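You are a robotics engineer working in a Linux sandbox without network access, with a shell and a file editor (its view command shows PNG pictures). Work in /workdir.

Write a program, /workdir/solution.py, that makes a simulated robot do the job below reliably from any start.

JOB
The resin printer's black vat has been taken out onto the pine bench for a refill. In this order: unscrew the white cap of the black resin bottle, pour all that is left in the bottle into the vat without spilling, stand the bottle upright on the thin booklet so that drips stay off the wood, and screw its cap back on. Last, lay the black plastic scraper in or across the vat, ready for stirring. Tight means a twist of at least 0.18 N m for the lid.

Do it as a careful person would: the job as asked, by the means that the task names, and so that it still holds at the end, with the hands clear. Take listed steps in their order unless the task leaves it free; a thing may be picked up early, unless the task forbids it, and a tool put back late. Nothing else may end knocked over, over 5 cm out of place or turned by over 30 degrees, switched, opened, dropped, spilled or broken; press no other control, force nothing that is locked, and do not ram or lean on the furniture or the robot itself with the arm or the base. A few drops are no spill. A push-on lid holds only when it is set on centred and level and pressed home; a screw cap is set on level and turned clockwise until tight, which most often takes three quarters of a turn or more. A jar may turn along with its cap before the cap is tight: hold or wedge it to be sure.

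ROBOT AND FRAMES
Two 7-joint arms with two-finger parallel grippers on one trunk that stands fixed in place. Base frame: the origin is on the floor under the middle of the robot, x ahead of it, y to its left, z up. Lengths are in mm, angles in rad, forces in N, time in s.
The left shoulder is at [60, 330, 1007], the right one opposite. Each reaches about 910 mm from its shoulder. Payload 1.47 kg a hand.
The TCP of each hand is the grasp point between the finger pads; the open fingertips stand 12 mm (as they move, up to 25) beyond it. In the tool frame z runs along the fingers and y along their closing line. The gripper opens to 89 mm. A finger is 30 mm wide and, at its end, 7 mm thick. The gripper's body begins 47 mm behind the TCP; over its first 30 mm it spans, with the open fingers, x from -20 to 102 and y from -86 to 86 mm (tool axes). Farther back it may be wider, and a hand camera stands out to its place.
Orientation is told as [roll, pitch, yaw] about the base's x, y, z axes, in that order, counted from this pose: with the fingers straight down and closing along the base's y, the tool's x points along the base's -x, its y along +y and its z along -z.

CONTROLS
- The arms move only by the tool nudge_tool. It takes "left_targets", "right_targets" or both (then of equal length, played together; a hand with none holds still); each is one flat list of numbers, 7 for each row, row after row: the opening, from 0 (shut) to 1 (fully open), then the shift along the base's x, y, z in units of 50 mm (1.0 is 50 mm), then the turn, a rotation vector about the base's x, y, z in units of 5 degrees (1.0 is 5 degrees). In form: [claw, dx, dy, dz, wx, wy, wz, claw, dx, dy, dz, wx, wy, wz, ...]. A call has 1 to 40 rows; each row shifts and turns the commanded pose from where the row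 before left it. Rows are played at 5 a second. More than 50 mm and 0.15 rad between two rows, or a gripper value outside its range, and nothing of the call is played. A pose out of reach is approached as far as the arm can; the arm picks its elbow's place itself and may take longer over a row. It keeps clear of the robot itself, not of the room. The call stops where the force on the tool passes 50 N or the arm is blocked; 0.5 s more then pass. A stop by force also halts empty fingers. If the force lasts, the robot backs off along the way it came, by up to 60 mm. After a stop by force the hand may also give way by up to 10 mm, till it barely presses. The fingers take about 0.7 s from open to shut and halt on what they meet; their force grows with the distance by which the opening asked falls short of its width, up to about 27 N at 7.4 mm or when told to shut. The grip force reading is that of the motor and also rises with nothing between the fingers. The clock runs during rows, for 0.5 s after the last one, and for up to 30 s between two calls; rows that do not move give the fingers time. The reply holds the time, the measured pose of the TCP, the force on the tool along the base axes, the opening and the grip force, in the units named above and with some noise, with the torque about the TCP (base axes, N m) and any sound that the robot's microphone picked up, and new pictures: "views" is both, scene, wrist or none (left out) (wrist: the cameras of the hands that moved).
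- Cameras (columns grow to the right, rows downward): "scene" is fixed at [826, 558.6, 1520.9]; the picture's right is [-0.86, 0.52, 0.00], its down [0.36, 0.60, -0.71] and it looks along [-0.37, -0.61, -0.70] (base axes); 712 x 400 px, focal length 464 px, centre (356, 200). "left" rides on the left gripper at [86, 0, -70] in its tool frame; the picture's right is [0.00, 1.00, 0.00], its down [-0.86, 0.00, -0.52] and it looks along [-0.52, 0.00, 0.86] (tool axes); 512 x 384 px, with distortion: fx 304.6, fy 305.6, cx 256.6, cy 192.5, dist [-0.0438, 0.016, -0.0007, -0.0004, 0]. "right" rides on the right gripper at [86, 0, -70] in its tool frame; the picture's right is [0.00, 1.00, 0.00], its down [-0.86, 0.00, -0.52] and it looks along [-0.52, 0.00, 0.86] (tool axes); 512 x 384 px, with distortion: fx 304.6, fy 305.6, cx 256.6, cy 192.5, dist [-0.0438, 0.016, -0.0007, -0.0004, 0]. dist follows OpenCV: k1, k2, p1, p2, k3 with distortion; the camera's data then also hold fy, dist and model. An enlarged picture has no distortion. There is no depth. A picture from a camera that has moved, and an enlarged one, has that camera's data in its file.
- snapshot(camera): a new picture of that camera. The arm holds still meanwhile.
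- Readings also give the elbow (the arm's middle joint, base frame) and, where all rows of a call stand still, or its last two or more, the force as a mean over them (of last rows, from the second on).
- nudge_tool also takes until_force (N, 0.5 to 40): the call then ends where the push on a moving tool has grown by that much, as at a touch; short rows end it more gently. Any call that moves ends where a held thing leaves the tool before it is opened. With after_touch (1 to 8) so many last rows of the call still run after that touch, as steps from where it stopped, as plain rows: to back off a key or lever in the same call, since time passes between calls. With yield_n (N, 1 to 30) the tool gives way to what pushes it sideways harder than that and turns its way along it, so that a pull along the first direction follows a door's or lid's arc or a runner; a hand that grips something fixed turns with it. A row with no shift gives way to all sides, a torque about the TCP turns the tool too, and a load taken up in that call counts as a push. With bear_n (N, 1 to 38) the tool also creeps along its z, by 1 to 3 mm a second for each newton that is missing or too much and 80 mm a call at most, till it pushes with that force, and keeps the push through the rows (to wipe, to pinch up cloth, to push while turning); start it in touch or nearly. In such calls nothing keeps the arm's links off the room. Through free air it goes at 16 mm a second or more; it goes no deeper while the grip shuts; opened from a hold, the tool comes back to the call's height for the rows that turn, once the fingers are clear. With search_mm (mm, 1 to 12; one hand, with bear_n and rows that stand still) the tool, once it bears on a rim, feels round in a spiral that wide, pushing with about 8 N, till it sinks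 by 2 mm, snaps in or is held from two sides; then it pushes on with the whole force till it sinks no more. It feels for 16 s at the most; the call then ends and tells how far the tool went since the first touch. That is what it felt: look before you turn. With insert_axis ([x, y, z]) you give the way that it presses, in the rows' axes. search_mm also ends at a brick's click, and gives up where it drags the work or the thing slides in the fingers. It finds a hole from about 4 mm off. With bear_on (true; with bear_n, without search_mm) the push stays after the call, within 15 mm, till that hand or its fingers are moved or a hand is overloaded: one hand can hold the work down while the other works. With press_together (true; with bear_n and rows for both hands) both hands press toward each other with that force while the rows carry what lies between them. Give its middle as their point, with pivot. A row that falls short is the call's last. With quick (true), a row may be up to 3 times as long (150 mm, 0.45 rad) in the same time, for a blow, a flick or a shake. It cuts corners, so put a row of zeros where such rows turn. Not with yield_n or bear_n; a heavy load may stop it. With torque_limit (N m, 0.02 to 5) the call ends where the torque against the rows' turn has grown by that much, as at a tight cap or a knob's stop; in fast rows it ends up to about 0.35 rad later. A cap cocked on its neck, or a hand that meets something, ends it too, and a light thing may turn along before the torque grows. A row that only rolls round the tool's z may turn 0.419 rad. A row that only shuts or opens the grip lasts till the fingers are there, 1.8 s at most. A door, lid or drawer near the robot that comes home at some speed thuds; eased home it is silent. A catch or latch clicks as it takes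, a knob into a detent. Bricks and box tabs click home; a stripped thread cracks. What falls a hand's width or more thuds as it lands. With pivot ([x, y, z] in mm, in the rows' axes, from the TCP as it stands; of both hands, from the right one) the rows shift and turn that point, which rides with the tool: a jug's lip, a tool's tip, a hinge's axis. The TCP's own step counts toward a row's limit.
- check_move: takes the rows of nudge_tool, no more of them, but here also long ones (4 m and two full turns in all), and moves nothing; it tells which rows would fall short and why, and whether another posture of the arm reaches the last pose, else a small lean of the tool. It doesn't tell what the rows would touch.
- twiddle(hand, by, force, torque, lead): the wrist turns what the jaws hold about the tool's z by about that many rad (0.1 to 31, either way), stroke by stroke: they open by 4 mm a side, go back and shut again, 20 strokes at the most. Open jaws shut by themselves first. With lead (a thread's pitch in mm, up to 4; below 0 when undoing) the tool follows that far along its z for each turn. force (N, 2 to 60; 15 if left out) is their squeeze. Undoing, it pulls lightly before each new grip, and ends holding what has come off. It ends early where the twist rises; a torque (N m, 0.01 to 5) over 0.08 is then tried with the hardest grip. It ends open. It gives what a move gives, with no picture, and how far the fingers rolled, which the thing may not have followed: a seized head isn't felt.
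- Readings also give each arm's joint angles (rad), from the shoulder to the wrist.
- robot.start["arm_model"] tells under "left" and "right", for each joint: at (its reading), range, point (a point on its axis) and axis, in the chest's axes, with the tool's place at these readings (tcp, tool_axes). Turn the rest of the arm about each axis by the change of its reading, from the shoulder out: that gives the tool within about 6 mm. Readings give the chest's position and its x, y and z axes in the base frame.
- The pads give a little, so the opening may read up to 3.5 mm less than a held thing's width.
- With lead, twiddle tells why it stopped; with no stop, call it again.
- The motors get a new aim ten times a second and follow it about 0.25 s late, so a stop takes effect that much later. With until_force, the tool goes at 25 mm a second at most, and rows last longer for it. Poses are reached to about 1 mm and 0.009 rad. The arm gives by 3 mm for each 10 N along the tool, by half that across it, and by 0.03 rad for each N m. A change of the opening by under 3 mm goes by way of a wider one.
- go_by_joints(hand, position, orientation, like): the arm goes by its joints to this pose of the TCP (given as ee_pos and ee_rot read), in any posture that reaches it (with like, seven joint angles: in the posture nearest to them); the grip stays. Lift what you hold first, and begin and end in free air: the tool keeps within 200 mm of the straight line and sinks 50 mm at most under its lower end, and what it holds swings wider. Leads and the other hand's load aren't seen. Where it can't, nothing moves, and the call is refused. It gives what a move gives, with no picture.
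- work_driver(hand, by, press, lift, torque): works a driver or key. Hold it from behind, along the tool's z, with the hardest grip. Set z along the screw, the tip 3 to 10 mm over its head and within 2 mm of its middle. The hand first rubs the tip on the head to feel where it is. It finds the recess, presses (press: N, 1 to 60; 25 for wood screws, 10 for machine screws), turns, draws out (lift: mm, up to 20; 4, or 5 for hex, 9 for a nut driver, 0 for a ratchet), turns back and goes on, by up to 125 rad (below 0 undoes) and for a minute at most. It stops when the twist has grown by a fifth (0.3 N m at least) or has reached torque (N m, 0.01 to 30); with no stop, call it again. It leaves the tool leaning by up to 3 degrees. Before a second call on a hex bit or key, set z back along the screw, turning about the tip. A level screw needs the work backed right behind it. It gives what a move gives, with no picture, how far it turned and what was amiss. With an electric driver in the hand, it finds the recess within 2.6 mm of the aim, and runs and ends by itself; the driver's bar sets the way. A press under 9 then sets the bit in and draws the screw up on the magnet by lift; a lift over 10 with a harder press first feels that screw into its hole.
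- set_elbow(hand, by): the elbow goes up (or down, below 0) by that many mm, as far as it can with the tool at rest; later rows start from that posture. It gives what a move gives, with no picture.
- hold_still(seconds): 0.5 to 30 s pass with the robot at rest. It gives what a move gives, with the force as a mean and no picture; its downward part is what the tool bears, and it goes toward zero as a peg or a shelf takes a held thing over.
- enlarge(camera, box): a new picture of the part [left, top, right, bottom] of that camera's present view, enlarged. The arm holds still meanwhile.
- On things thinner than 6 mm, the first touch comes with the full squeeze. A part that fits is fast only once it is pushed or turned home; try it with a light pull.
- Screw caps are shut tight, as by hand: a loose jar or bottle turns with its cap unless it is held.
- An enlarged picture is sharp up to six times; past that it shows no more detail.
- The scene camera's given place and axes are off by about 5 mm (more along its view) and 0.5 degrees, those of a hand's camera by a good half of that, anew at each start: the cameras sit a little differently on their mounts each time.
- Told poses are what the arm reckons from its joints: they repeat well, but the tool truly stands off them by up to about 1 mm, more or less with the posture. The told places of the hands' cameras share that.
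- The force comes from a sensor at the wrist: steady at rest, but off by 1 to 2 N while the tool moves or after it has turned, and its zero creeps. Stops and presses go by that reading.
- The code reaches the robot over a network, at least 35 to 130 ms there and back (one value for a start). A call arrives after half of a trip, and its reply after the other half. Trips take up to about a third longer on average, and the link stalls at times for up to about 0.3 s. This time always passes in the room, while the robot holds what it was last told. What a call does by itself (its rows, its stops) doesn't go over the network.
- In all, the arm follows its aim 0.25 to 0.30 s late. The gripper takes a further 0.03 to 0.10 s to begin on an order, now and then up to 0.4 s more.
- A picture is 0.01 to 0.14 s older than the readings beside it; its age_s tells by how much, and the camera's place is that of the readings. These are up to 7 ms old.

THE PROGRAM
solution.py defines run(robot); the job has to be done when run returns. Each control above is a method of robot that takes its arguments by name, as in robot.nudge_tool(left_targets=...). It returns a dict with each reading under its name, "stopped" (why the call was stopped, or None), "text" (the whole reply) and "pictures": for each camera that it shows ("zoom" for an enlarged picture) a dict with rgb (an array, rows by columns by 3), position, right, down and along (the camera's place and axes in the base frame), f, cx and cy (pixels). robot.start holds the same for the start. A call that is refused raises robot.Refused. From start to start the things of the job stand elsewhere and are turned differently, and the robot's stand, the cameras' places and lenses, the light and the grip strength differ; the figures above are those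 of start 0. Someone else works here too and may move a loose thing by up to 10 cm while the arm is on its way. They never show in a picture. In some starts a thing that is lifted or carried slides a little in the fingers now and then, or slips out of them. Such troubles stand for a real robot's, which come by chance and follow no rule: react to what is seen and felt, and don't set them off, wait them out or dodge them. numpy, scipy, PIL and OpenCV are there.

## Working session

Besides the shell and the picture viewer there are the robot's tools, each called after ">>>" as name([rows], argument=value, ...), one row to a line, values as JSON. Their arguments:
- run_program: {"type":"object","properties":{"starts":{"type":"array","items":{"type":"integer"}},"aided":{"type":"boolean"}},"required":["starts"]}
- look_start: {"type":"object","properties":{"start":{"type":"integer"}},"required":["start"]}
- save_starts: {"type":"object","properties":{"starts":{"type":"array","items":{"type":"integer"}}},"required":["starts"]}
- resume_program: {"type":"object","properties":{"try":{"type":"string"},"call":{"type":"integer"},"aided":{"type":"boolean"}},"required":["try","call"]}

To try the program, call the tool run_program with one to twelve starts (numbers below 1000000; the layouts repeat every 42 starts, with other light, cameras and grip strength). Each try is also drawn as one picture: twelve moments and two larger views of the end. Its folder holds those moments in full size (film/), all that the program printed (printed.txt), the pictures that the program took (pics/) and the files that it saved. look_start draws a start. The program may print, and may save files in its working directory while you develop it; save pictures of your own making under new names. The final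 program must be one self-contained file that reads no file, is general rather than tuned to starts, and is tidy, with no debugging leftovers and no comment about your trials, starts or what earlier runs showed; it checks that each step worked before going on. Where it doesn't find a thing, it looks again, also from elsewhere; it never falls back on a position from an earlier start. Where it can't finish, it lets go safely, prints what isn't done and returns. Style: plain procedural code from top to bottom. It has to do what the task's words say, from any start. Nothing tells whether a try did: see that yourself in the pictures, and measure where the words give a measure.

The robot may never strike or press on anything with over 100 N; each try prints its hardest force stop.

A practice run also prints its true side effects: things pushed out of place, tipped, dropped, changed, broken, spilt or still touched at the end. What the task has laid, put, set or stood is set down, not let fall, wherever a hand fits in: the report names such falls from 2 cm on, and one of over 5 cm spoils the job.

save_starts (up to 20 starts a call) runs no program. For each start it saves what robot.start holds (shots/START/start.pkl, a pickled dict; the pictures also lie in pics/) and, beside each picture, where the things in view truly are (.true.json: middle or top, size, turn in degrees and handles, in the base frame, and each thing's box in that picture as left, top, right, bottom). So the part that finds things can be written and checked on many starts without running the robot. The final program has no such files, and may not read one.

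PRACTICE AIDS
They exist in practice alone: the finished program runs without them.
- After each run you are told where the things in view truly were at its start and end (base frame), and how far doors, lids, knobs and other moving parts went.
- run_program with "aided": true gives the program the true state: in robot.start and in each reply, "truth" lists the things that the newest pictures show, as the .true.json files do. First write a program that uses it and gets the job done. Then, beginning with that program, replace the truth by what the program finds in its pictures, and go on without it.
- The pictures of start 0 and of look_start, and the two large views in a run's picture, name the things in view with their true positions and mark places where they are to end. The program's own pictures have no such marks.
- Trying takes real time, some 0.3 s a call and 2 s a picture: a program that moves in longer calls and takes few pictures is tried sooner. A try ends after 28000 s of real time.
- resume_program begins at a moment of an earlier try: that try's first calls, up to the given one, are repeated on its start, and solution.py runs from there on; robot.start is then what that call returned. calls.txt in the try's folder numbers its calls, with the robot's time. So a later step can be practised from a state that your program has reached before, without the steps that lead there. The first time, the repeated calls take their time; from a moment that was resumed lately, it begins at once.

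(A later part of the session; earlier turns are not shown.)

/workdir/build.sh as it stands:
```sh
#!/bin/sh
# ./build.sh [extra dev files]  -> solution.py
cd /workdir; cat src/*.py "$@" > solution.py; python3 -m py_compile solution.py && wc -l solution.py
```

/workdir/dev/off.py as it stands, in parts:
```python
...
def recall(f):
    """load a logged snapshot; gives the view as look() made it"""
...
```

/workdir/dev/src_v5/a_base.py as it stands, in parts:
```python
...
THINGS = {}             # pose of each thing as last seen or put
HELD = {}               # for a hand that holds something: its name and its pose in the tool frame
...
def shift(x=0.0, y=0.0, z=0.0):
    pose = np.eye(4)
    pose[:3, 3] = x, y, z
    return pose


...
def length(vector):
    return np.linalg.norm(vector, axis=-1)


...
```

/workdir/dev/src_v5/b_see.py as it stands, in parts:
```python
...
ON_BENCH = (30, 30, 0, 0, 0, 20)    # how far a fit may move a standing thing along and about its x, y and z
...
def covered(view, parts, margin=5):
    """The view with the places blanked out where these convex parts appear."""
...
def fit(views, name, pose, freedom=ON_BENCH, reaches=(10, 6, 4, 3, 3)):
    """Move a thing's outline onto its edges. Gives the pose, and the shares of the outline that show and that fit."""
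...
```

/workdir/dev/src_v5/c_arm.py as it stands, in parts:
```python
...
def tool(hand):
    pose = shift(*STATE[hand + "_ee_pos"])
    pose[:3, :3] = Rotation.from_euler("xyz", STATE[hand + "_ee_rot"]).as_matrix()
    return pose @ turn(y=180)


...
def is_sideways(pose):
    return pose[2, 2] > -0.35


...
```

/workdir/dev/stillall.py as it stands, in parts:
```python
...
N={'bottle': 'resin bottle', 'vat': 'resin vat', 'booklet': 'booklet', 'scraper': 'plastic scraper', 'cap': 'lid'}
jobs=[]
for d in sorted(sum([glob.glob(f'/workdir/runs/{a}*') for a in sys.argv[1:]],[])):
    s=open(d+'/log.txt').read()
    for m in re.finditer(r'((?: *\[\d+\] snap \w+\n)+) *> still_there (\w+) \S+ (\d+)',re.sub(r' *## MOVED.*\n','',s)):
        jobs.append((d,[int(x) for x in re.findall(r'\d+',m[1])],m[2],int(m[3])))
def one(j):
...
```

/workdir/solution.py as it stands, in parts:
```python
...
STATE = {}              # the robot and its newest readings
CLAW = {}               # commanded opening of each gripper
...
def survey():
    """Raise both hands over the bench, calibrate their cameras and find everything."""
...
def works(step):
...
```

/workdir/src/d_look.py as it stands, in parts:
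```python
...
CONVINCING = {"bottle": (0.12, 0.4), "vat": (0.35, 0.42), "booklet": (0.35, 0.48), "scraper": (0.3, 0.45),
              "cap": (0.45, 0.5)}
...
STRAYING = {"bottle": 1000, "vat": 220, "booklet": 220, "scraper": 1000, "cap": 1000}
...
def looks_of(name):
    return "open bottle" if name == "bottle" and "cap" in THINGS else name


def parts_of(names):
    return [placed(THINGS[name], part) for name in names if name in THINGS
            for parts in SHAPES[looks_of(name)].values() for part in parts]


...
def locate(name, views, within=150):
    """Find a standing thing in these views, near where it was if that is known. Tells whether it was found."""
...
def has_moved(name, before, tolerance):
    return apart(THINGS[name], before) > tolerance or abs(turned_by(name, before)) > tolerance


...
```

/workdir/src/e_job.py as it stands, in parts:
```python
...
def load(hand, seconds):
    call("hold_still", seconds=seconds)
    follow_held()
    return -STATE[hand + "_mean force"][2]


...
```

View /tmp/vats044.png

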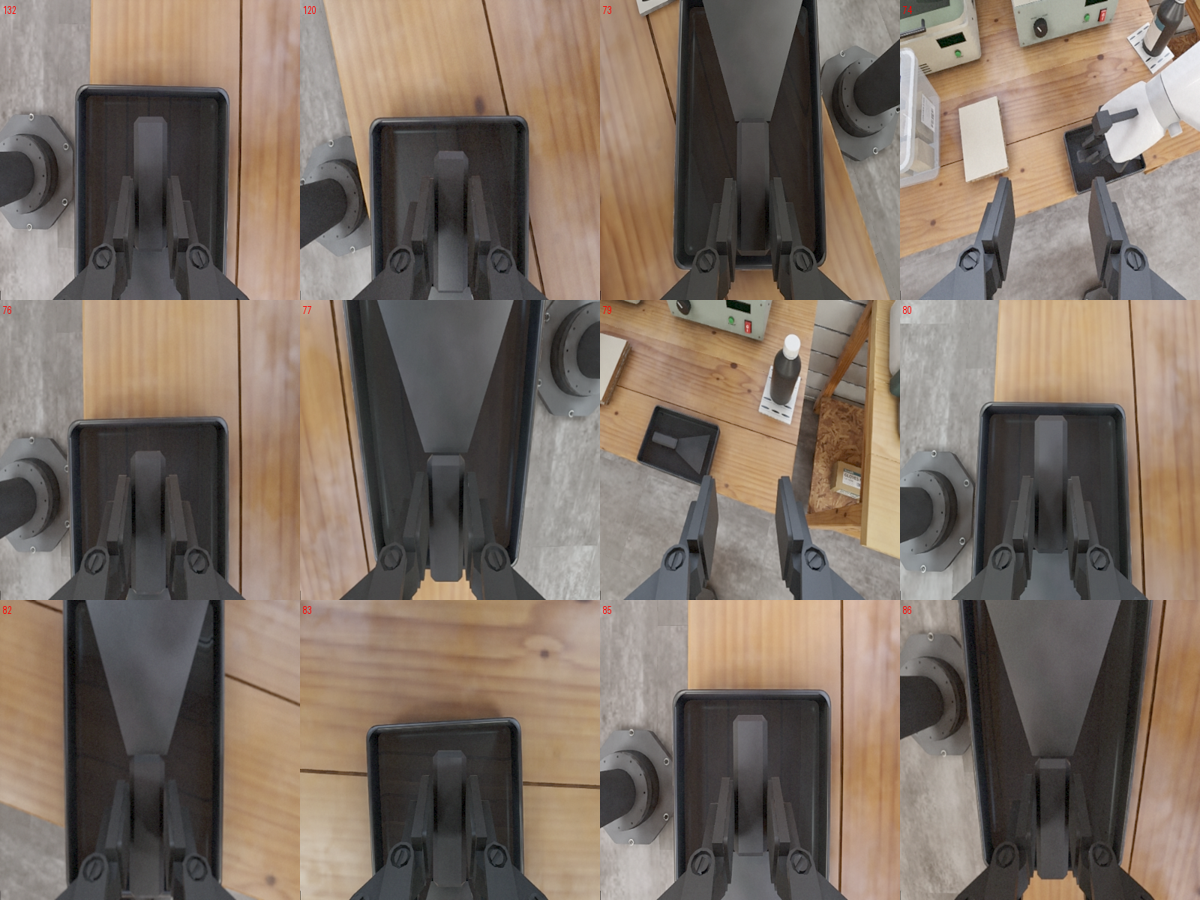

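>>> run_program(starts=[88,89,91,92,94,95,97,98,100,101,103,104], aided=false)

```text
start 88: the program ran to its end; ended at 496 s after 283 calls; force stops 0; side effects: none; picture: runs/045_start88/film.png
truly, at the start (base frame, mm): resin bottle middle [824.0, 137.0, 859.0], turned 29.0 degrees; resin vat middle [644.0, 115.0, 795.0], turned 82.0 degrees; booklet middle [691.0, -198.0, 782.0], turned -19.0 degrees; plastic scraper middle [776.0, -55.0, 786.0], turned 0.0 degrees
truly, at the end (base frame, mm): resin bottle middle [691.0, -194.0, 863.0], turned -21.0 degrees; resin vat middle [644.0, 115.0, 795.0], turned 82.0 degrees; booklet middle [688.0, -197.0, 782.0], turned -20.0 degrees; plastic scraper middle [640.0, 115.0, 793.0], turned 81.0 degrees; lid middle [691.0, -194.0, 938.0], turned -18.0 degrees; plywood card middle [737.0, 372.0, 806.0], turned 1.0 degrees; plywood card middle [740.0, 373.0, 802.0], turned 1.0 degrees; plywood card middle [740.0, 373.0, 798.0], turned -1.0 degrees; wash and cure station door middle [951.0, 52.0, 1127.0], turned to 0.0 degrees (shut 0.0, open 110.0); plywood card middle [740.0, 374.0, 794.0], turned 0.0 degrees; wooden tile middle [762.0, 543.0, 938.0], turned -8.0 degrees; plywood card middle [737.0, 372.0, 790.0], turned -1.0 degrees; plywood card middle [738.0, 371.0, 786.0], turned 0.0 degrees; plywood card middle [740.0, 372.0, 782.0], turned 1.0 degrees
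truly, parts that move: wash and cure station door turns from 0 (shut) to 110 (open) degrees: 0 at the start, 0 to 0 on the way, 0 at the end; wash and cure station mode dial turns from 0 (shut) to 70 (open) degrees: -0 at the start, -0 to -0 on the way, -0 at the end; wash and cure station start button slides from 0 (shut) to 3 (open) mm: -0 at the start, -0 to -0 on the way, -0 at the end; wash and cure station power switch turns from -7 (shut) to 7 (open) degrees: -7 at the start, -7 to -7 on the way, -7 at the end; resin printer print button slides from 0 (shut) to 3 (open) mm: -0 at the start, -0 to -0 on the way, -0 at the end; tile case front clasp turns from 0 (shut) to 60 (open) degrees: -0 at the start, -0 to -0 on the way, -0 at the end

start 89: the program ran to its end; ended at 529 s after 306 calls; force stops 0; side effects: none; picture: runs/045_start89/film.png
truly, at the start (base frame, mm): resin bottle middle [754.0, 174.0, 859.0], turned 127.0 degrees; resin vat middle [620.0, 50.0, 795.0], turned 90.0 degrees; booklet middle [732.0, -210.0, 782.0], turned -82.0 degrees; plastic scraper middle [894.0, -156.0, 786.0], turned -86.0 degrees
truly, at the end (base frame, mm): resin bottle middle [726.0, -206.0, 863.0], turned 97.0 degrees; resin vat middle [620.0, 50.0, 795.0], turned 90.0 degrees; booklet middle [728.0, -209.0, 782.0], turned -82.0 degrees; plastic scraper middle [621.0, 54.0, 793.0], turned -89.0 degrees; lid middle [726.0, -206.0, 938.0], turned 111.0 degrees; tile case front clasp middle [806.0, 493.0, 966.0], turned to -0.0 degrees (shut 0.0, open 60.0); plywood card middle [737.0, 372.0, 806.0], turned 1.0 degrees; plywood card middle [740.0, 373.0, 802.0], turned 1.0 degrees; plywood card middle [740.0, 373.0, 798.0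], turned -1.0 degrees; wash and cure station door middle [951.0, 52.0, 1127.0], turned to 0.0 degrees (shut 0.0, open 110.0); plywood card middle [740.0, 374.0, 794.0], turned 0.0 degrees; wooden tile middle [762.0, 543.0, 938.0], turned -8.0 degrees; plywood card middle [737.0, 372.0, 790.0], turned -1.0 degrees; plywood card middle [738.0, 371.0, 786.0], turned 0.0 degrees; plywood card middle [740.0, 372.0, 782.0], turned 1.0 degrees
truly, parts that move: tile case front clasp turns from 0 (shut) to 60 (open) degrees: -0 at the start, -0 to -0 on the way, -0 at the end; wash and cure station door turns from 0 (shut) to 110 (open) degrees: 0 at the start, 0 to 0 on the way, 0 at the end; wash and cure station power switch turns from -7 (shut) to 7 (open) degrees: -7 at the start, -7 to -7 on the way, -7 at the end; wash and cure station start button slides from 0 (shut) to 3 (open) mm: -0 at the start, -0 to -0 on the way, -0 at the end; wash and cure station mode dial turns from 0 (shut) to 70 (open) degrees: -0 at the start, -0 to -0 on the way, -0 at the end; resin printer print button slides from 0 (shut) to 3 (open) mm: -0 at the start, -0 to -0 on the way, -0 at the end

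start 91: the program ran to its end; ended at 480 s after 265 calls; force stops 0; side effects: none; picture: runs/045_start91/film.png
truly, at the start (base frame, mm): resin bottle middle [597.0, 228.0, 859.0], turned 17.0 degrees; resin vat middle [620.0, 50.0, 795.0], turned 90.0 degrees; booklet middle [637.0, -177.0, 782.0], turned 64.0 degrees; plastic scraper middle [832.0, -141.0, 786.0], turned 139.0 degrees; lid middle [597.0, 228.0, 933.0], turned 17.0 degrees
truly, at the end (base frame, mm): resin bottle middle [632.0, -175.0, 863.0], turned -57.0 degrees; resin vat middle [620.0, 50.0, 795.0], turned 90.0 degrees; booklet middle [633.0, -177.0, 782.0], turned 62.0 degrees; plastic scraper middle [618.0, 52.0, 793.0], turned 90.0 degrees; lid middle [632.0, -175.0, 938.0], turned -57.0 degrees; tile case front clasp middle [806.0, 493.0, 966.0], turned to -0.0 degrees (shut 0.0, open 60.0); plywood card middle [737.0, 372.0, 806.0], turned 1.0 degrees; plywood card middle [740.0, 373.0, 802.0], turned 1.0 degrees; plywood card middle [740.0, 373.0, 798.0], turned -1.0 degrees; wash and cure station door middle [951.0, 52.0, 1127.0], turned to 0.0 degrees (shut 0.0, open 110.0); plywood card middle [740.0, 374.0, 794.0], turned 0.0 degrees; wooden tile middle [762.0, 543.0, 938.0], turned -8.0 degrees; plywood card middle [737.0, 372.0, 790.0], turned -1.0 degrees; plywood card middle [738.0, 371.0, 786.0], turned 0.0 degrees; plywood card middle [740.0, 372.0, 782.0], turned 1.0 degrees
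truly, parts that move: tile case front clasp turns from 0 (shut) to 60 (open) degrees: -0 at the start, -0 to -0 on the way, -0 at the end; wash and cure station door turns from 0 (shut) to 110 (open) degrees: 0 at the start, 0 to 0 on the way, 0 at the end; wash and cure station mode dial turns from 0 (shut) to 70 (open) degrees: -0 at the start, -0 to -0 on the way, -0 at the end; wash and cure station start button slides from 0 (shut) to 3 (open) mm: -0 at the start, -0 to -0 on the way, -0 at the end; wash and cure station power switch turns from -7 (shut) to 7 (open) degrees: -7 at the start, -7 to -7 on the way, -7 at the end

start 92: the program ran to its end; ended at 456 s after 248 calls; force stops 0; side effects: none; picture: runs/045_start92/film.png
truly, at the start (base frame, mm): resin bottle middle [704.0, 212.0, 859.0], turned 118.0 degrees; resin vat middle [620.0, 50.0, 795.0], turned 90.0 degrees; booklet middle [755.0, -197.0, 782.0], turned 37.0 degrees; plastic scraper middle [819.0, -37.0, 786.0], turned -175.0 degrees; lid middle [704.0, 212.0, 933.0], turned 118.0 degrees
truly, at the end (base frame, mm): resin bottle middle [750.0, -194.0, 863.0], turned 81.0 degrees; resin vat middle [620.0, 50.0, 795.0], turned 90.0 degrees; booklet middle [753.0, -197.0, 782.0], turned 37.0 degrees; plastic scraper middle [617.0, 53.0, 793.0], turned -90.0 degrees; lid middle [750.0, -194.0, 938.0], turned 88.0 degrees; plywood card middle [737.0, 372.0, 806.0], turned 1.0 degrees; plywood card middle [740.0, 373.0, 802.0], turned 1.0 degrees; plywood card middle [740.0, 373.0, 798.0], turned -1.0 degrees; wash and cure station door middle [951.0, 52.0, 1127.0], turned to 0.0 degrees (shut 0.0, open 110.0); plywood card middle [740.0, 374.0,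 794.0], turned 0.0 degrees; plywood card middle [737.0, 372.0, 790.0], turned -1.0 degrees; plywood card middle [738.0, 371.0, 786.0], turned 0.0 degrees; plywood card middle [740.0, 372.0, 782.0], turned 1.0 degrees
truly, parts that move: wash and cure station door turns from 0 (shut) to 110 (open) degrees: 0 at the start, 0 to 0 on the way, 0 at the end; wash and cure station mode dial turns from 0 (shut) to 70 (open) degrees: -0 at the start, -0 to -0 on the way, -0 at the end; wash and cure station start button slides from 0 (shut) to 3 (open) mm: -0 at the start, -0 to -0 on the way, -0 at the end; wash and cure station power switch turns from -7 (shut) to 7 (open) degrees: -7 at the start, -7 to -7 on the way, -7 at the end; resin printer print button slides from 0 (shut) to 3 (open) mm: -0 at the start, -0 to -0 on the way, -0 at the end; tile case front clasp turns from 0 (shut) to 60 (open) degrees: -0 at the start, -0 to -0 on the way, -0 at the end

start 94: the program ran to its end; ended at 518 s after 297 calls; force stops 0; side effects: none; picture: runs/045_start94/film.png
truly, at the start (base frame, mm): resin bottle middle [861.0, 57.0, 859.0], turned -161.0 degrees; resin vat middle [670.0, 0.0, 795.0], turned 90.0 degrees; booklet middle [848.0, -258.0, 782.0], turned -89.0 degrees; plastic scraper middle [903.0, -142.0, 786.0], turned 1.0 degrees
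truly, at the end (base frame, mm): resin bottle middle [843.0, -258.0, 863.0], turned 140.0 degrees; resin vat middle [670.0, 0.0, 795.0], turned 90.0 degrees; booklet middle [846.0, -258.0, 782.0], turned -90.0 degrees; plastic scraper middle [669.0, -1.0, 793.0], turned 90.0 degrees; lid middle [843.0, -258.0, 938.0], turned 149.0 degrees; tile case front clasp middle [856.0, 443.0, 966.0], turned to -0.0 degrees (shut 0.0, open 60.0); wooden tile middle [812.0, 493.0, 938.0], turned -8.0 degrees; plywood card middle [787.0, 322.0, 806.0], turned 1.0 degrees; plywood card middle [790.0, 323.0, 802.0], turned 1.0 degrees; plywood card middle [790.0, 323.0, 798.0], turned -1.0 degrees; plywood card middle [790.0, 324.0, 794.0], turned 0.0 degrees; plywood card middle [787.0, 322.0, 790.0], turned -1.0 degrees; plywood card middle [788.0, 321.0, 786.0], turned 0.0 degrees
truly, parts that move: tile case front clasp turns from 0 (shut) to 60 (open) degrees: -0 at the start, -0 to -0 on the way, -0 at the end; wash and cure station door turns from 0 (shut) to 110 (open) degrees: 0 at the start, 0 to 0 on the way, 0 at the end; wash and cure station power switch turns from -7 (shut) to 7 (open) degrees: -7 at the start, -7 to -7 on the way, -7 at the end; wash and cure station start button slides from 0 (shut) to 3 (open) mm: -0 at the start, -0 to -0 on the way, -0 at the end; wash and cure station mode dial turns from 0 (shut) to 70 (open) degrees: -0 at the start, -0 to -0 on the way, -0 at the end

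start 95: the program ran to its end; ended at 516 s after 305 calls; force stops 0; side effects: none; picture: runs/045_start95/film.png
truly, at the start (base frame, mm): resin bottle middle [887.0, 159.0, 859.0], turned 102.0 degrees; resin vat middle [620.0, 50.0, 795.0], turned 90.0 degrees; booklet middle [645.0, -206.0, 782.0], turned 62.0 degrees; plastic scraper middle [900.0, -131.0, 786.0], turned 96.0 degrees
truly, at the end (base frame, mm): resin bottle middle [638.0, -206.0, 863.0], turned 37.0 degrees; resin vat middle [620.0, 50.0, 795.0], turned 90.0 degrees; booklet middle [642.0, -206.0, 782.0], turned 62.0 degrees; plastic scraper middle [621.0, 54.0, 793.0], turned -90.0 degrees; lid middle [638.0, -206.0, 938.0], turned 48.0 degrees; tile case front clasp middle [806.0, 493.0, 966.0], turned to -0.0 degrees (shut 0.0, open 60.0); plywood card middle [737.0, 372.0, 806.0], turned 1.0 degrees; plywood card middle [740.0, 373.0, 802.0], turned 1.0 degrees; plywood card middle [740.0, 373.0, 798.0], turned -1.0 degrees; wash and cure station door middle [951.0, 52.0, 1127.0], turned to 0.0 degrees (shut 0.0, open 110.0); plywood card middle [740.0, 374.0, 794.0], turned 0.0 degrees; wooden tile middle [762.0, 543.0, 938.0], turned -8.0 degrees; plywood card middle [737.0, 372.0, 790.0], turned -1.0 degrees; plywood card middle [738.0, 371.0, 786.0], turned 0.0 degrees; plywood card middle [740.0, 372.0, 782.0], turned 1.0 degrees
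truly, parts that move: tile case front clasp turns from 0 (shut) to 60 (open) degrees: -0 at the start, -0 to -0 on the way, -0 at the end; wash and cure station door turns from 0 (shut) to 110 (open) degrees: 0 at the start, 0 to 0 on the way, 0 at the end; wash and cure station power switch turns from -7 (shut) to 7 (open) degrees: -7 at the start, -7 to -7 on the way, -7 at the end; wash and cure station start button slides from 0 (shut) to 3 (open) mm: -0 at the start, -0 to -0 on the way, -0 at the end; wash and cure station mode dial turns from 0 (shut) to 70 (open) degrees: -0 at the start, -0 to -0 on the way, -0 at the end; resin printer print button slides from 0 (shut) to 3 (open) mm: -0 at the start, -0 to -0 on the way, -0 at the end

start 97: the program ran to its end; ended at 579 s after 316 calls; force stops 0; side effects: none; picture: runs/045_start97/film.png
truly, at the start (base frame, mm): resin bottle middle [701.0, 55.0, 859.0], turned 104.0 degrees; resin vat middle [570.0, 0.0, 795.0], turned 90.0 degrees; booklet middle [725.0, -123.0, 782.0], turned 179.0 degrees; plastic scraper middle [828.0, -254.0, 786.0], turned 4.0 degrees; lid middle [701.0, 55.0, 933.0], turned 103.0 degrees
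truly, at the end (base frame, mm): resin bottle middle [718.0, -123.0, 863.0], turned 76.0 degrees; resin vat middle [570.0, 0.0, 795.0], turned 90.0 degrees; booklet middle [721.0, -123.0, 782.0], turned 178.0 degrees; plastic scraper middle [568.0, -2.0, 793.0], turned 90.0 degrees; lid middle [718.0, -123.0, 938.0], turned 86.0 degrees; tile case front clasp middle [756.0, 443.0, 966.0], turned to -0.0 degrees (shut 0.0, open 60.0); wooden tile middle [712.0, 493.0, 938.0], turned -8.0 degrees; plywood card middle [687.0, 322.0, 806.0], turned 1.0 degrees; plywood card middle [690.0, 323.0, 802.0], turned 1.0 degrees; wooden tile middle [762.0, 486.0, 938.0], turned -8.0 degrees; clear tile case lid middle [765.0, 510.0, 973.0], turned -8.0 degrees; plywood card middle [690.0, 323.0, 798.0], turned -1.0 degrees; plywood card middle [690.0, 324.0, 794.0], turned 0.0 degrees; plywood card middle [687.0, 322.0, 790.0], turned -1.0 degrees; plywood card middle [688.0, 321.0, 786.0], turned 0.0 degrees; plywood card middle [690.0, 322.0, 782.0], turned 1.0 degrees
truly, parts that move: wash and cure station door turns from 0 (shut) to 110 (open) degrees: 0 at the start, 0 to 0 on the way, 0 at the end; tile case front clasp turns from 0 (shut) to 60 (open) degrees: -0 at the start, -0 to -0 on the way, -0 at the end; wash and cure station mode dial turns from 0 (shut) to 70 (open) degrees: -0 at the start, -0 to -0 on the way, -0 at the end; wash and cure station start button slides from 0 (shut) to 3 (open) mm: -0 at the start, -0 to -0 on the way, -0 at the end; wash and cure station power switch turns from -7 (shut) to 7 (open) degrees: -7 at the start, -7 to -7 on the way, -7 at the end; resin printer print button slides from 0 (shut) to 3 (open) mm: -0 at the start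, -0 to -0 on the way, -0 at the end
park cap: the cap slipped in the left hand
scraper into vat: the scraper slipped in the right hand

start 98: the program ran to its end; ended at 630 s after 373 calls; force stops 0; side effects: none; picture: runs/045_start98/film.png
truly, at the start (base frame, mm): resin bottle middle [731.0, 244.0, 859.0], turned 54.0 degrees; resin vat middle [635.0, 55.0, 795.0], turned 53.0 degrees; booklet middle [653.0, -158.0, 782.0], turned 164.0 degrees; plastic scraper middle [844.0, -116.0, 786.0], turned 85.0 degrees
truly, at the end (base frame, mm): resin bottle middle [641.0, -158.0, 863.0], turned 18.0 degrees; resin vat middle [635.0, 55.0, 795.0], turned 53.0 degrees; booklet middle [648.0, -158.0, 782.0], turned 164.0 degrees; plastic scraper middle [636.0, 53.0, 793.0], turned 53.0 degrees; lid middle [641.0, -158.0, 938.0], turned 25.0 degrees; tile case front clasp middle [806.0, 493.0, 966.0], turned to -0.0 degrees (shut 0.0, open 60.0); plywood card middle [737.0, 372.0, 806.0], turned 1.0 degrees; plywood card middle [740.0, 373.0, 802.0], turned 1.0 degrees; plywood card middle [740.0, 373.0, 798.0], turned -1.0 degrees; wash and cure station door middle [951.0, 52.0, 1127.0], turned to 0.0 degrees (shut 0.0, open 110.0); plywood card middle [740.0, 374.0, 794.0], turned 0.0 degrees; wooden tile middle [762.0, 543.0, 938.0], turned -8.0 degrees; plywood card middle [737.0, 372.0, 790.0], turned -1.0 degrees; plywood card middle [738.0, 371.0, 786.0], turned 0.0 degrees; plywood card middle [740.0, 372.0, 782.0], turned 1.0 degrees
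truly, parts that move: tile case front clasp turns from 0 (shut) to 60 (open) degrees: -0 at the start, -0 to -0 on the way, -0 at the end; wash and cure station door turns from 0 (shut) to 110 (open) degrees: 0 at the start, 0 to 0 on the way, 0 at the end; wash and cure station power switch turns from -7 (shut) to 7 (open) degrees: -7 at the start, -7 to -7 on the way, -7 at the end; wash and cure station start button slides from 0 (shut) to 3 (open) mm: -0 at the start, -0 to -0 on the way, -0 at the end; wash and cure station mode dial turns from 0 (shut) to 70 (open) degrees: -0 at the start, -0 to -0 on the way, -0 at the end; resin printer print button slides from 0 (shut) to 3 (open) mm: -0 at the start, -0 to -0 on the way, -0 at the end

start 100: the program ran to its end; ended at 446 s after 250 calls; force stops 0; side effects: none; picture: runs/045_start100/film.png
truly, at the start (base frame, mm): resin bottle middle [680.0, 169.0, 859.0], turned 149.0 degrees; resin vat middle [620.0, 0.0, 795.0], turned 90.0 degrees; booklet middle [658.0, -265.0, 782.0], turned -153.0 degrees; plastic scraper middle [790.0, -77.0, 786.0], turned -165.0 degrees; lid middle [680.0, 169.0, 933.0], turned 149.0 degrees
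truly, at the end (base frame, mm): resin bottle middle [646.0, -264.0, 863.0], turned 83.0 degrees; resin vat middle [620.0, 0.0, 795.0], turned 90.0 degrees; booklet middle [655.0, -264.0, 782.0], turned -154.0 degrees; plastic scraper middle [622.0, 0.0, 794.0], turned 91.0 degrees; lid middle [646.0, -264.0, 938.0], turned 93.0 degrees; tile case front clasp middle [806.0, 443.0, 966.0], turned to -0.0 degrees (shut 0.0, open 60.0); wooden tile middle [762.0, 493.0, 938.0], turned -8.0 degrees; plywood card middle [737.0, 322.0, 806.0], turned 1.0 degrees; plywood card middle [740.0, 323.0, 802.0], turned 1.0 degrees; plywood card middle [740.0, 323.0, 798.0], turned -1.0 degrees; plywood card middle [740.0, 324.0, 794.0], turned 0.0 degrees; plywood card middle [737.0, 322.0, 790.0], turned -1.0 degrees; wooden tile middle [812.0, 486.0, 938.0], turned -8.0 degrees; clear tile case lid middle [815.0, 510.0, 973.0], turned -8.0 degrees; plywood card middle [738.0, 321.0, 786.0], turned 0.0 degrees; plywood card middle [740.0, 322.0, 782.0], turned 1.0 degrees
truly, parts that move: wash and cure station door turns from 0 (shut) to 110 (open) degrees: 0 at the start, 0 to 0 on the way, 0 at the end; tile case front clasp turns from 0 (shut) to 60 (open) degrees: -0 at the start, -0 to -0 on the way, -0 at the end; wash and cure station mode dial turns from 0 (shut) to 70 (open) degrees: -0 at the start, -0 to -0 on the way, -0 at the end; wash and cure station start button slides from 0 (shut) to 3 (open) mm: -0 at the start, -0 to -0 on the way, -0 at the end; wash and cure station power switch turns from -7 (shut) to 7 (open) degrees: -7 at the start, -7 to -7 on the way, -7 at the end; resin printer print button slides from 0 (shut) to 3 (open) mm: -0 at the start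, -0 to -0 on the way, -0 at the end

start 101: the program ran to its end; ended at 492 s after 287 calls; force stops 0; side effects: none; picture: runs/045_start101/film.png
truly, at the start (base frame, mm): resin bottle middle [776.0, 215.0, 859.0], turned 65.0 degrees; resin vat middle [620.0, 50.0, 795.0], turned 90.0 degrees; booklet middle [648.0, -205.0, 782.0], turned 43.0 degrees; plastic scraper middle [792.0, -6.0, 786.0], turned 128.0 degrees
truly, at the end (base frame, mm): resin bottle middle [640.0, -207.0, 863.0], turned 15.0 degrees; resin vat middle [620.0, 50.0, 795.0], turned 90.0 degrees; booklet middle [645.0, -204.0, 782.0], turned 42.0 degrees; plastic scraper middle [620.0, 53.0, 793.0], turned 92.0 degrees; lid middle [640.0, -207.0, 938.0], turned 24.0 degrees; plywood card middle [737.0, 372.0, 806.0], turned 1.0 degrees; plywood card middle [740.0, 373.0, 802.0], turned 1.0 degrees; plywood card middle [740.0, 373.0, 798.0], turned -1.0 degrees; wash and cure station door middle [951.0, 52.0, 1127.0], turned to 0.0 degrees (shut 0.0, open 110.0); plywood card middle [740.0, 374.0, 794.0], turned 0.0 degrees; plywood card middle [737.0, 372.0, 790.0], turned -1.0 degrees; plywood card middle [738.0, 371.0, 786.0], turned 0.0 degrees; plywood card middle [740.0, 372.0, 782.0], turned 1.0 degrees
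truly, parts that move: wash and cure station door turns from 0 (shut) to 110 (open) degrees: 0 at the start, 0 to 0 on the way, 0 at the end; wash and cure station mode dial turns from 0 (shut) to 70 (open) degrees: -0 at the start, -0 to -0 on the way, -0 at the end; resin printer print button slides from 0 (shut) to 3 (open) mm: -0 at the start, -0 to -0 on the way, -0 at the end; wash and cure station start button slides from 0 (shut) to 3 (open) mm: -0 at the start, -0 to -0 on the way, -0 at the end; wash and cure station power switch turns from -7 (shut) to 7 (open) degrees: -7 at the start, -7 to -7 on the way, -7 at the end; tile case front clasp turns from 0 (shut) to 60 (open) degrees: -0 at the start, -0 to -0 on the way, -0 at the end

start 103: the program ran to its end; ended at 487 s after 278 calls; force stops 0; side effects: none; picture: runs/045_start103/film.png
truly, at the start (base frame, mm): resin bottle middle [838.0, 178.0, 859.0], turned -66.0 degrees; resin vat middle [640.0, 47.0, 795.0], turned 2.0 degrees; booklet middle [759.0, -258.0, 782.0], turned 175.0 degrees; plastic scraper middle [797.0, -116.0, 786.0], turned 7.0 degrees; plywood card middle [737.0, 322.0, 806.0], turned 1.0 degrees
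truly, at the end (base frame, mm): resin bottle middle [753.0, -256.0, 863.0], turned -113.0 degrees; resin vat middle [640.0, 47.0, 795.0], turned 2.0 degrees; booklet middle [756.0, -257.0, 782.0], turned 175.0 degrees; plastic scraper middle [641.0, 47.0, 793.0], turned 2.0 degrees; lid middle [753.0, -256.0, 938.0], turned -104.0 degrees; tile case front clasp middle [806.0, 443.0, 966.0], turned to -0.0 degrees (shut 0.0, open 60.0); wooden tile middle [762.0, 493.0, 938.0], turned -8.0 degrees; plywood card middle [737.0, 322.0, 806.0], turned 1.0 degrees; plywood card middle [740.0, 323.0, 802.0], turned 1.0 degrees; plywood card middle [740.0, 323.0, 798.0], turned -1.0 degrees; plywood card middle [740.0, 324.0, 794.0], turned 0.0 degrees; plywood card middle [737.0, 322.0, 790.0], turned -1.0 degrees; wooden tile middle [812.0, 486.0, 938.0], turned -8.0 degrees; clear tile case lid middle [815.0, 510.0, 973.0], turned -8.0 degrees; plywood card middle [738.0, 321.0, 786.0], turned 0.0 degrees; plywood card middle [740.0, 322.0, 782.0], turned 1.0 degrees
truly, parts that move: tile case front clasp turns from 0 (shut) to 60 (open) degrees: -0 at the start, -0 to -0 on the way, -0 at the end; wash and cure station door turns from 0 (shut) to 110 (open) degrees: 0 at the start, 0 to 0 on the way, 0 at the end; wash and cure station mode dial turns from 0 (shut) to 70 (open) degrees: -0 at the start, -0 to -0 on the way, -0 at the end; resin printer print button slides from 0 (shut) to 3 (open) mm: -0 at the start, -0 to -0 on the way, -0 at the end; wash and cure station start button slides from 0 (shut) to 3 (open) mm: -0 at the start, -0 to -0 on the way, -0 at the end; wash and cure station power switch turns from -7 (shut) to 7 (open) degrees: -7 at the start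, -7 to -7 on the way, -7 at the end

start 104: the program ran to its end; ended at 713 s after 516 calls; force stops 0; side effects: none; picture: runs/045_start104/film.png
truly, at the start (base frame, mm): resin bottle middle [719.0, 78.0, 859.0], turned -140.0 degrees; resin vat middle [570.0, 0.0, 795.0], turned 90.0 degrees; booklet middle [601.0, -268.0, 782.0], turned -99.0 degrees; plastic scraper middle [806.0, -146.0, 786.0], turned -21.0 degrees; lid middle [719.0, 78.0, 933.0], turned -140.0 degrees
truly, at the end (base frame, mm): resin bottle middle [596.0, -271.0, 863.0], turned 163.0 degrees; resin vat middle [570.0, 0.0, 795.0], turned 90.0 degrees; booklet middle [599.0, -269.0, 782.0], turned -100.0 degrees; plastic scraper middle [567.0, 2.0, 793.0], turned 90.0 degrees; lid middle [596.0, -271.0, 938.0], turned 174.0 degrees; tile case front clasp middle [756.0, 443.0, 966.0], turned to -0.0 degrees (shut 0.0, open 60.0); wooden tile middle [712.0, 493.0, 938.0], turned -8.0 degrees; plywood card middle [687.0, 322.0, 806.0], turned 1.0 degrees; plywood card middle [690.0, 323.0, 802.0], turned 1.0 degrees; wooden tile middle [762.0, 486.0, 938.0], turned -8.0 degrees; clear tile case lid middle [765.0, 510.0, 973.0], turned -8.0 degrees; plywood card middle [690.0, 323.0, 798.0], turned -1.0 degrees; plywood card middle [690.0, 324.0, 794.0], turned 0.0 degrees; plywood card middle [687.0, 322.0, 790.0], turned -1.0 degrees; plywood card middle [688.0, 321.0, 786.0], turned 0.0 degrees; plywood card middle [690.0, 322.0, 782.0], turned 1.0 degrees
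truly, parts that move: wash and cure station door turns from 0 (shut) to 110 (open) degrees: 0 at the start, 0 to 0 on the way, 0 at the end; wash and cure station mode dial turns from 0 (shut) to 70 (open) degrees: -0 at the start, -0 to -0 on the way, -0 at the end; tile case front clasp turns from 0 (shut) to 60 (open) degrees: -0 at the start, -0 to -0 on the way, -0 at the end; wash and cure station start button slides from 0 (shut) to 3 (open) mm: -0 at the start, -0 to -0 on the way, -0 at the end; wash and cure station power switch turns from -7 (shut) to 7 (open) degrees: -7 at the start, -7 to -7 on the way, -7 at the end; resin printer print button slides from 0 (shut) to 3 (open) mm: -0 at the start, -0 to -0 on the way, -0 at the end
unscrew cap: the bottle could not be gripped
unscrew cap: the bottle could not be gripped
unscrew cap: the bottle could not be gripped
```

```bash
cd /workdir
cat > /tmp/x.py <<'E'

def run(robot):
    STATE.update(robot.start, robot=robot); CLAW.update(left=1.0, right=1.0)
    survey(); print(works(hold_bottle))
E
./build.sh dev/hook.py /tmp/x.py; awk '$4=="snapshot"{printf "s"} $4=="nudge_tool"{printf "."} $4=="go_by_joints"{printf "J"} $4=="hold_still"{printf "H"}' runs/045_start98/calls.txt
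```

```text
1646 solution.py
J.J..s.s.s.s..s.s...s.J..s.s.s.s.s.s.s.s.s....s..s.s.s.s.s.s.s.s.s.....JJ..s..s.s.s.s.s.s.s.s.s..ss........................s.s.s.s.s.....Jsss.s.sHs.Hs.Hs.Hs.Hs.HHs.s.s.s.sHs.Hs.Hs.Hs.Hs.HHs.s.s.s.s.s.ss....sss.J.Jss..s.s.s.s.s.s.s.s.ss......s......s.......s......s.......s......s.......s......s.......s......s......s......s........Jssssss..s.s.s.s.s.s.s.s.s.s.sss.....Jssss
```

>>> run_program(starts=[104], aided=true)

```text
start 104: the program ran to its end; ended at 93 s after 87 calls; force stops 0; side effects: none; picture: runs/046_start104/film.png
truly, at the start (base frame, mm): resin bottle middle [719.0, 78.0, 859.0], turned -140.0 degrees; resin vat middle [570.0, 0.0, 795.0], turned 90.0 degrees; booklet middle [601.0, -268.0, 782.0], turned -99.0 degrees; plastic scraper middle [806.0, -146.0, 786.0], turned -21.0 degrees; lid middle [719.0, 78.0, 933.0], turned -140.0 degrees
truly, at the end (base frame, mm): resin bottle middle [719.0, 78.0, 859.0], turned -140.0 degrees; resin vat middle [570.0, 0.0, 795.0], turned 90.0 degrees; booklet middle [601.0, -268.0, 782.0], turned -99.0 degrees; plastic scraper middle [806.0, -146.0, 786.0], turned -21.0 degrees; lid middle [719.0, 78.0, 933.0], turned -140.0 degrees; wash and cure station start button middle [897.0, -55.0, 832.0], slid to -0.0 (shut 0.0, open 3.0); wash and cure station mode dial middle [889.0, 100.0, 844.0], turned to -0.0 degrees (shut 0.0, open 70.0); wash and cure station power switch middle [895.0, -110.0, 826.0], turned to -7.0 degrees (shut -7.0, open 7.0); plywood card middle [687.0, 322.0, 806.0], turned 1.0 degrees; plywood card middle [690.0, 323.0, 802.0], turned 1.0 degrees; plywood card middle [690.0, 323.0, 798.0], turned -1.0 degrees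; plywood card middle [687.0, 322.0, 790.0], turned -1.0 degrees; plywood card middle [688.0, 321.0, 786.0], turned 0.0 degrees; plywood card middle [690.0, 324.0, 794.0], turned 0.0 degrees; plywood card middle [690.0, 322.0, 782.0], turned 1.0 degrees; wash and cure station door middle [901.0, 2.0, 1127.0], turned to 0.0 degrees (shut 0.0, open 110.0)
truly, parts that move: wash and cure station door turns from 0 (shut) to 110 (open) degrees: 0 at the start, 0 to 0 on the way, 0 at the end; wash and cure station mode dial turns from 0 (shut) to 70 (open) degrees: -0 at the start, -0 to -0 on the way, -0 at the end; tile case front clasp turns from 0 (shut) to 60 (open) degrees: -0 at the start, -0 to -0 on the way, -0 at the end; wash and cure station start button slides from 0 (shut) to 3 (open) mm: -0 at the start, -0 to -0 on the way, -0 at the end; wash and cure station power switch turns from -7 (shut) to 7 (open) degrees: -7 at the start, -7 to -7 on the way, -7 at the end
hold bottle: the bottle could not be gripped
False
```

```bash
cd /workdir && cp dev/solution_v6.py solution.py; f=runs/046_start104/log.txt; grep -B1 "calibrate" $f | cut -c1-90; grep -B1 "True bottle\|False bottle" $f | grep -v "^--" | sed 's/  */ /g; s/ truetilt 0//; s/fit (<[^>]*>,/fit(/' | paste - - | cut -c1-110 | head -18
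```

```text
 < fit (<559,-229,1165 h15 t49>,0.74,0.87) 
< calibrate True [1.1 1.4 5.2]
--
 < fit (<558,229,1161 h-15 t49>,0.71,0.92) 
< calibrate True [-1.1 -1.1  1.9]
 < fit(3.23,0.09) 	< True bottle <718,79,780 h-4 t0> ERR [-1. 0.9 0. ]
 < fit(1.00,0.13) 	 < True bottle <722,83,780 h1 t0> ERR [3. 4.6 0. ]
 < fit(1.00,0.59) 	 < True bottle <721,82,780 h-0 t0> ERR [2. 3.6 0. ]
 < fit(1.00,0.41) 	 < True bottle <721,81,780 h-24 t0> ERR [2.1 3.4 0. ]
 < fit(0.96,0.34) 	 < True bottle <721,81,780 h-31 t0> ERR [1.9 2.8 0. ]
 < fit(0.89,0.28) 	 < False bottle <721,81,780 h-31 t0> ERR [1.9 2.8 0. ]
 < fit(1.00,0.74) 	 < True bottle <721,82,780 h-5 t0> ERR [2.3 4.4 0. ]
 < fit(1.00,0.49) 	 < True bottle <721,82,780 h-3 t0> ERR [1.9 3.8 0. ]
 < fit(1.00,0.48) 	 < True bottle <721,82,780 h-5 t0> ERR [1.9 3.5 0. ]
 < fit(0.95,0.35) 	 < True bottle <721,81,780 h-16 t0> ERR [1.9 3.1 0. ]
 < fit(0.89,0.31) 	 < False bottle <721,81,780 h-16 t0> ERR [1.9 3.1 0. ]
 < fit(1.00,0.66) 	 < True bottle <722,83,780 h-8 t0> ERR [3.1 4.9 0. ]
 < fit(1.00,0.56) 	 < True bottle <721,82,780 h-17 t0> ERR [2.3 3.7 0. ]
 < fit(1.00,0.39) 	 < True bottle <721,82,780 h-7 t0> ERR [2.1 3.7 0. ]
 < fit(0.95,0.36) 	 < True bottle <721,81,780 h-14 t0> ERR [2.1 3. 0. ]
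 < fit(0.88,0.32) 	 < False bottle <721,81,780 h-14 t0> ERR [2.1 3. 0. ]
 < fit(1.00,0.75) 	 < True bottle <722,82,780 h-5 t0> ERR [2.5 4.3 0. ]
 < fit(1.00,0.49) 	 < True bottle <721,82,780 h0 t0> ERR [2.1 3.9 0. ]
```

```bash
cd /workdir && cat > dev/stillz.py <<'E'
exec(open('/workdir/dev/stillall.py').read().split('def one')[0])
def one(j):
    d,ns,name,tol=j
    views=[recall(f'{d}/c{n:03d}.pkl') for n in ns]; before=THINGS[name]
    t=STATE['true'].get(N[name])
    err=lambda p: length(p[:2,3]-t['centre'][:2]) if t else np.nan
    vs=[covered(view, parts_of([held["name"] for held in HELD.values()]), 3) for view in views]
    out=[]
    rng=np.random.default_rng(ns[0]+len(d)); a=rng.uniform(0,6.28); r=rng.uniform(12,70)
    for start in (before, shift(r*np.cos(a),r*np.sin(a))@before):
        for fr in (ON_BENCH,(30,30,3,0,0,20)):
            THINGS[name],seen,q=fit(vs,looks_of(name),start,fr,(16,10,6,4,3))
            out.append((q,seen>.15 and not has_moved(name,start,tol),err(THINGS[name]),THINGS[name][2,3]-start[2,3]))
    return name,d[14:],ns,err(before),np.array(out,float)
with mp.Pool(4) as p: R=p.map(one,jobs,8)
pickle.dump(R,open('/tmp/stillz.pkl','wb'))
for n in N:
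    r=[x for x in R if x[0]==n]; A=np.array([x[4] for x in r]); th=.8*CONVINCING[n][1]; good=np.array([x[3]<12 for x in r])
    print(n,len(r),'q fixed',np.percentile(A[good,0,0],[0,2,10,50]),'q free',np.percentile(A[good,1,0],[0,2,10,50]),'err',np.nanmean(A[good,:2,2],0),np.nanmax(A[good,:2,2],0))
    print('   displaced accepted: fixed',int(((A[:,2,0]>th)*A[:,2,1]).sum()),'free at .5',int(((A[:,3,0]>.5)*A[:,3,1]).sum()))
    bad=[x for x in r if not(x[4][0,0]>th and x[4][0,1])]
    res=[x for x in bad if x[4][1,0]>.5 and x[4][1,1]]
    print('   refused',len(bad),'rescued',len(res),'worst true offset of rescued',max([x[3] for x in res],default=0))
    for x in [x for x in bad if x[3]<12 and not (x[4][1,0]>.5 and x[4][1,1])][:5]: print('     left',x[1],x[2],round(x[3],1),x[4][0],x[4][1])
E
OMP_NUM_THREADS=1 timeout 570 python3 dev/stillz.py 029 030 035 038 046 2>&1 | tail -34 | cut -c1-170
```

```text
bottle 592 q fixed [0.28 0.31 0.4  0.83] q free [0.51 0.54 0.61 0.85] err [1.47 1.2 ] [9.04 3.94]
   displaced accepted: fixed 2 free at .5 2
   refused 22 rescued 22 worst true offset of rescued 9.041147417534713
vat 130 q fixed [0.32 0.5  0.61 0.94] q free [0.55 0.66 0.81 0.96] err [3.11 2.92] [6.67 6.67]
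   displaced accepted: fixed 3 free at .5 1
   refused 2 rescued 2 worst true offset of rescued 6.574945947782052
booklet 70 q fixed [0.9 1.  1.  1. ] q free [0.93 1.   1.   1.  ] err [2.59 2.41] [13.53 13.66]
   displaced accepted: fixed 3 free at .5 2
   refused 4 rescued 0 worst true offset of rescued 0
     left 038_start90 [125] 0.8 [ 0.9   0.   13.53  0.  ] [ 0.93  0.   13.66  0.2 ]
scraper 249 q fixed [0.56 0.58 0.7  0.85] q free [0.58 0.61 0.7  0.86] err [0.97 0.97] [4.2  2.93]
   displaced accepted: fixed 2 free at .5 1
   refused 5 rescued 0 worst true offset of rescued 0
cap 165 q fixed [0.47 0.65 0.95 1.  ] q free [1. 1. 1. 1.] err [1.   0.84] [2.48 2.45]
   displaced accepted: fixed 0 free at .5 0
   refused 0 rescued 0 worst true offset of rescued 0
```

```bash
cd /workdir && cat > /tmp/an.py <<'E'
exec(open('/workdir/dev/stillall.py').read().split('def one')[0])
R=pickle.load(open('/tmp/stillz.pkl','rb'))
for n,tols in (('bottle',(6,7)),('bottle',(14,)),('vat',(9,)),('booklet',(9,)),('scraper',(6,7,8)),('cap',(6,7))):
    r=[x for x,j in zip(R,jobs) if x[0]==n and j[3] in tols and x[3]<12]; A=np.array([x[4] for x in r]); c=CONVINCING[n][1]
    wrong=lambda k,th:int(((A[:,k,0]>th)*A[:,k,1]*(A[:,k,2]>8)).sum())
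    print(n,tols,len(r),'err mean',np.nanmean(A[:,:2,2],0),'max',np.nanmax(A[:,:2,2],0),'min q',A[:,:2,0].min(0),'wrongly accepted: fixed',wrong(2,.8*c),'free',wrong(3,.8*c),'free, stricter',wrong(3,c))
print([(x[0],round(x[3]),x[4][1,:2]) for x in R if x[3]>=12])
E
python3 /tmp/an.py 029 030 035 038 046 | cut -c1-420
```

```text
bottle (6, 7) 300 err mean [2.12 1.62] max [9.04 3.94] min q [0.28 0.51] wrongly accepted: fixed 0 free 0 free, stricter 0
bottle (14,) 292 err mean [0.8  0.77] max [2.21 2.12] min q [0.71 0.75] wrongly accepted: fixed 0 free 0 free, stricter 0
vat (9,) 130 err mean [3.11 2.92] max [6.67 6.67] min q [0.32 0.55] wrongly accepted: fixed 3 free 4 free, stricter 2
booklet (9,) 67 err mean [2.59 2.41] max [13.53 13.66] min q [0.9  0.93] wrongly accepted: fixed 3 free 3 free, stricter 2
scraper (6, 7, 8) 244 err mean [0.97 0.97] max [4.2  2.93] min q [0.56 0.58] wrongly accepted: fixed 2 free 2 free, stricter 1
cap (6, 7) 165 err mean [1.   0.84] max [2.48 2.45] min q [0.47 1.  ] wrongly accepted: fixed 0 free 0 free, stricter 0
[('scraper', 76, array([0.09, 0.  ])), ('scraper', 83, array([0., 0.])), ('scraper', 41, array([0.4, 0. ])), ('scraper', 65, array([0.14, 0.  ])), ('scraper', 64, array([0.29, 0.  ])), ('booklet', 14, array([1., 0.])), ('booklet', 616, array([0., 0.])), ('booklet', 616, array([0., 0.]))]
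```

```bash
cd /workdir && cat > dev/locz.py <<'E'
exec(open('/workdir/dev/stillall.py').read().split('jobs=[]')[0])
jobs=[]
for d in sorted(sum([glob.glob(f'/workdir/runs/{a}*') for a in sys.argv[1:]],[])):
    s=re.sub(r' *## MOVED.*\n','',open(d+'/log.txt').read())
    for m in re.finditer(r'((?: *\[\d+\] snap \w+\n)+) *> locate (\w+) _ ?(\d*)',s):
        jobs.append((d,[int(x) for x in re.findall(r'\d+',m[1])],m[2],int(m[3] or 150)))
_fit=fit
def one(j):
    global fit
    d,ns,name,within=j
    views=[recall(f'{d}/c{n:03d}.pkl') for n in ns]; keep=dict(THINGS); t=STATE['true'].get(N[name]); out=[]
    for z in (0,3):
        log=[]
        def fit(v,n,p):
            r=_fit(v,n,p,(30,30,z,0,0,20)); r[0][2,3]=p[2,3]; log.append(r); return r
        THINGS.update(keep); ok=locate(name,views,min(within,STRAYING[name]))
        out.append((ok,next((r[2] for r in log if r[0] is THINGS[name]),np.nan),length(THINGS[name][:2,3]-t['centre'][:2]) if t and ok else np.nan))
    return (looks_of(name),len(ns),'held' if HELD else 'side' if is_sideways(tool('right')) else ''),d[14:],ns,np.array(out,float)
with mp.Pool(4) as p: R=p.map(one,jobs,8)
for k in sorted({r[0] for r in R}):
    A=np.array([r[3] for r in R if r[0]==k])
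    print(k,len(A),'found',A[...,0].sum(0),'minq',np.nanmin(A[...,1],0),'err',np.nanmean(A[...,2],0),np.nanmax(A[...,2],0))
E
OMP_NUM_THREADS=1 timeout 575 python3 dev/locz.py 029 030 035 038 046 2>&1 | tail -16 | cut -c1-150
```

```text
('booklet', 2, '') 65 found [65. 65.] minq [0.67 0.74] err [1.83 1.85] [4.78 4.88]
('booklet', 2, 'held') 4 found [3. 3.] minq [0.73 0.75] err [415.05 414.88] [615.85 615.5 ]
('booklet', 2, 'side') 33 found [33. 33.] minq [0.6 0.7] err [1.45 1.23] [3.38 2.77]
('bottle', 1, '') 11 found [11. 11.] minq [0.53 0.54] err [0.68 0.69] [1.41 1.57]
('bottle', 1, 'side') 46 found [46. 46.] minq [0.49 0.6 ] err [2.35 2.38] [5.8  6.49]
('bottle', 2, '') 105 found [105. 105.] minq [0.5  0.57] err [1.23 1.34] [4.68 4.91]
('cap', 1, '') 33 found [33. 33.] minq [1. 1.] err [1.   0.97] [2.58 2.57]
('cap', 2, 'held') 34 found [34. 34.] minq [0.69 0.71] err [1.93 1.74] [3.9  3.99]
('open bottle', 1, 'held') 34 found [34. 34.] minq [0.67 0.66] err [0.8  0.84] [2.78 3.11]
('open bottle', 1, 'side') 45 found [45. 45.] minq [0.48 0.62] err [4.1  3.48] [10.62  4.83]
('open bottle', 2, '') 33 found [33. 33.] minq [0.53 0.57] err [1.46 1.35] [5.11 5.02]
('scraper', 1, '') 71 found [69. 69.] minq [0.69 0.7 ] err [1.09 1.06] [3.15 2.59]
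('scraper', 2, '') 2 found [2. 2.] minq [0.73 0.86] err [2.83 2.06] [3.79 2.61]
('vat', 2, '') 1 found [1. 1.] minq [0.62 0.7 ] err [5.16 1.72] [5.16 1.72]
('vat', 2, 'held') 2 found [2. 1.] minq [0.5 0.9] err [5.92 1.91] [8.07 1.91]
```

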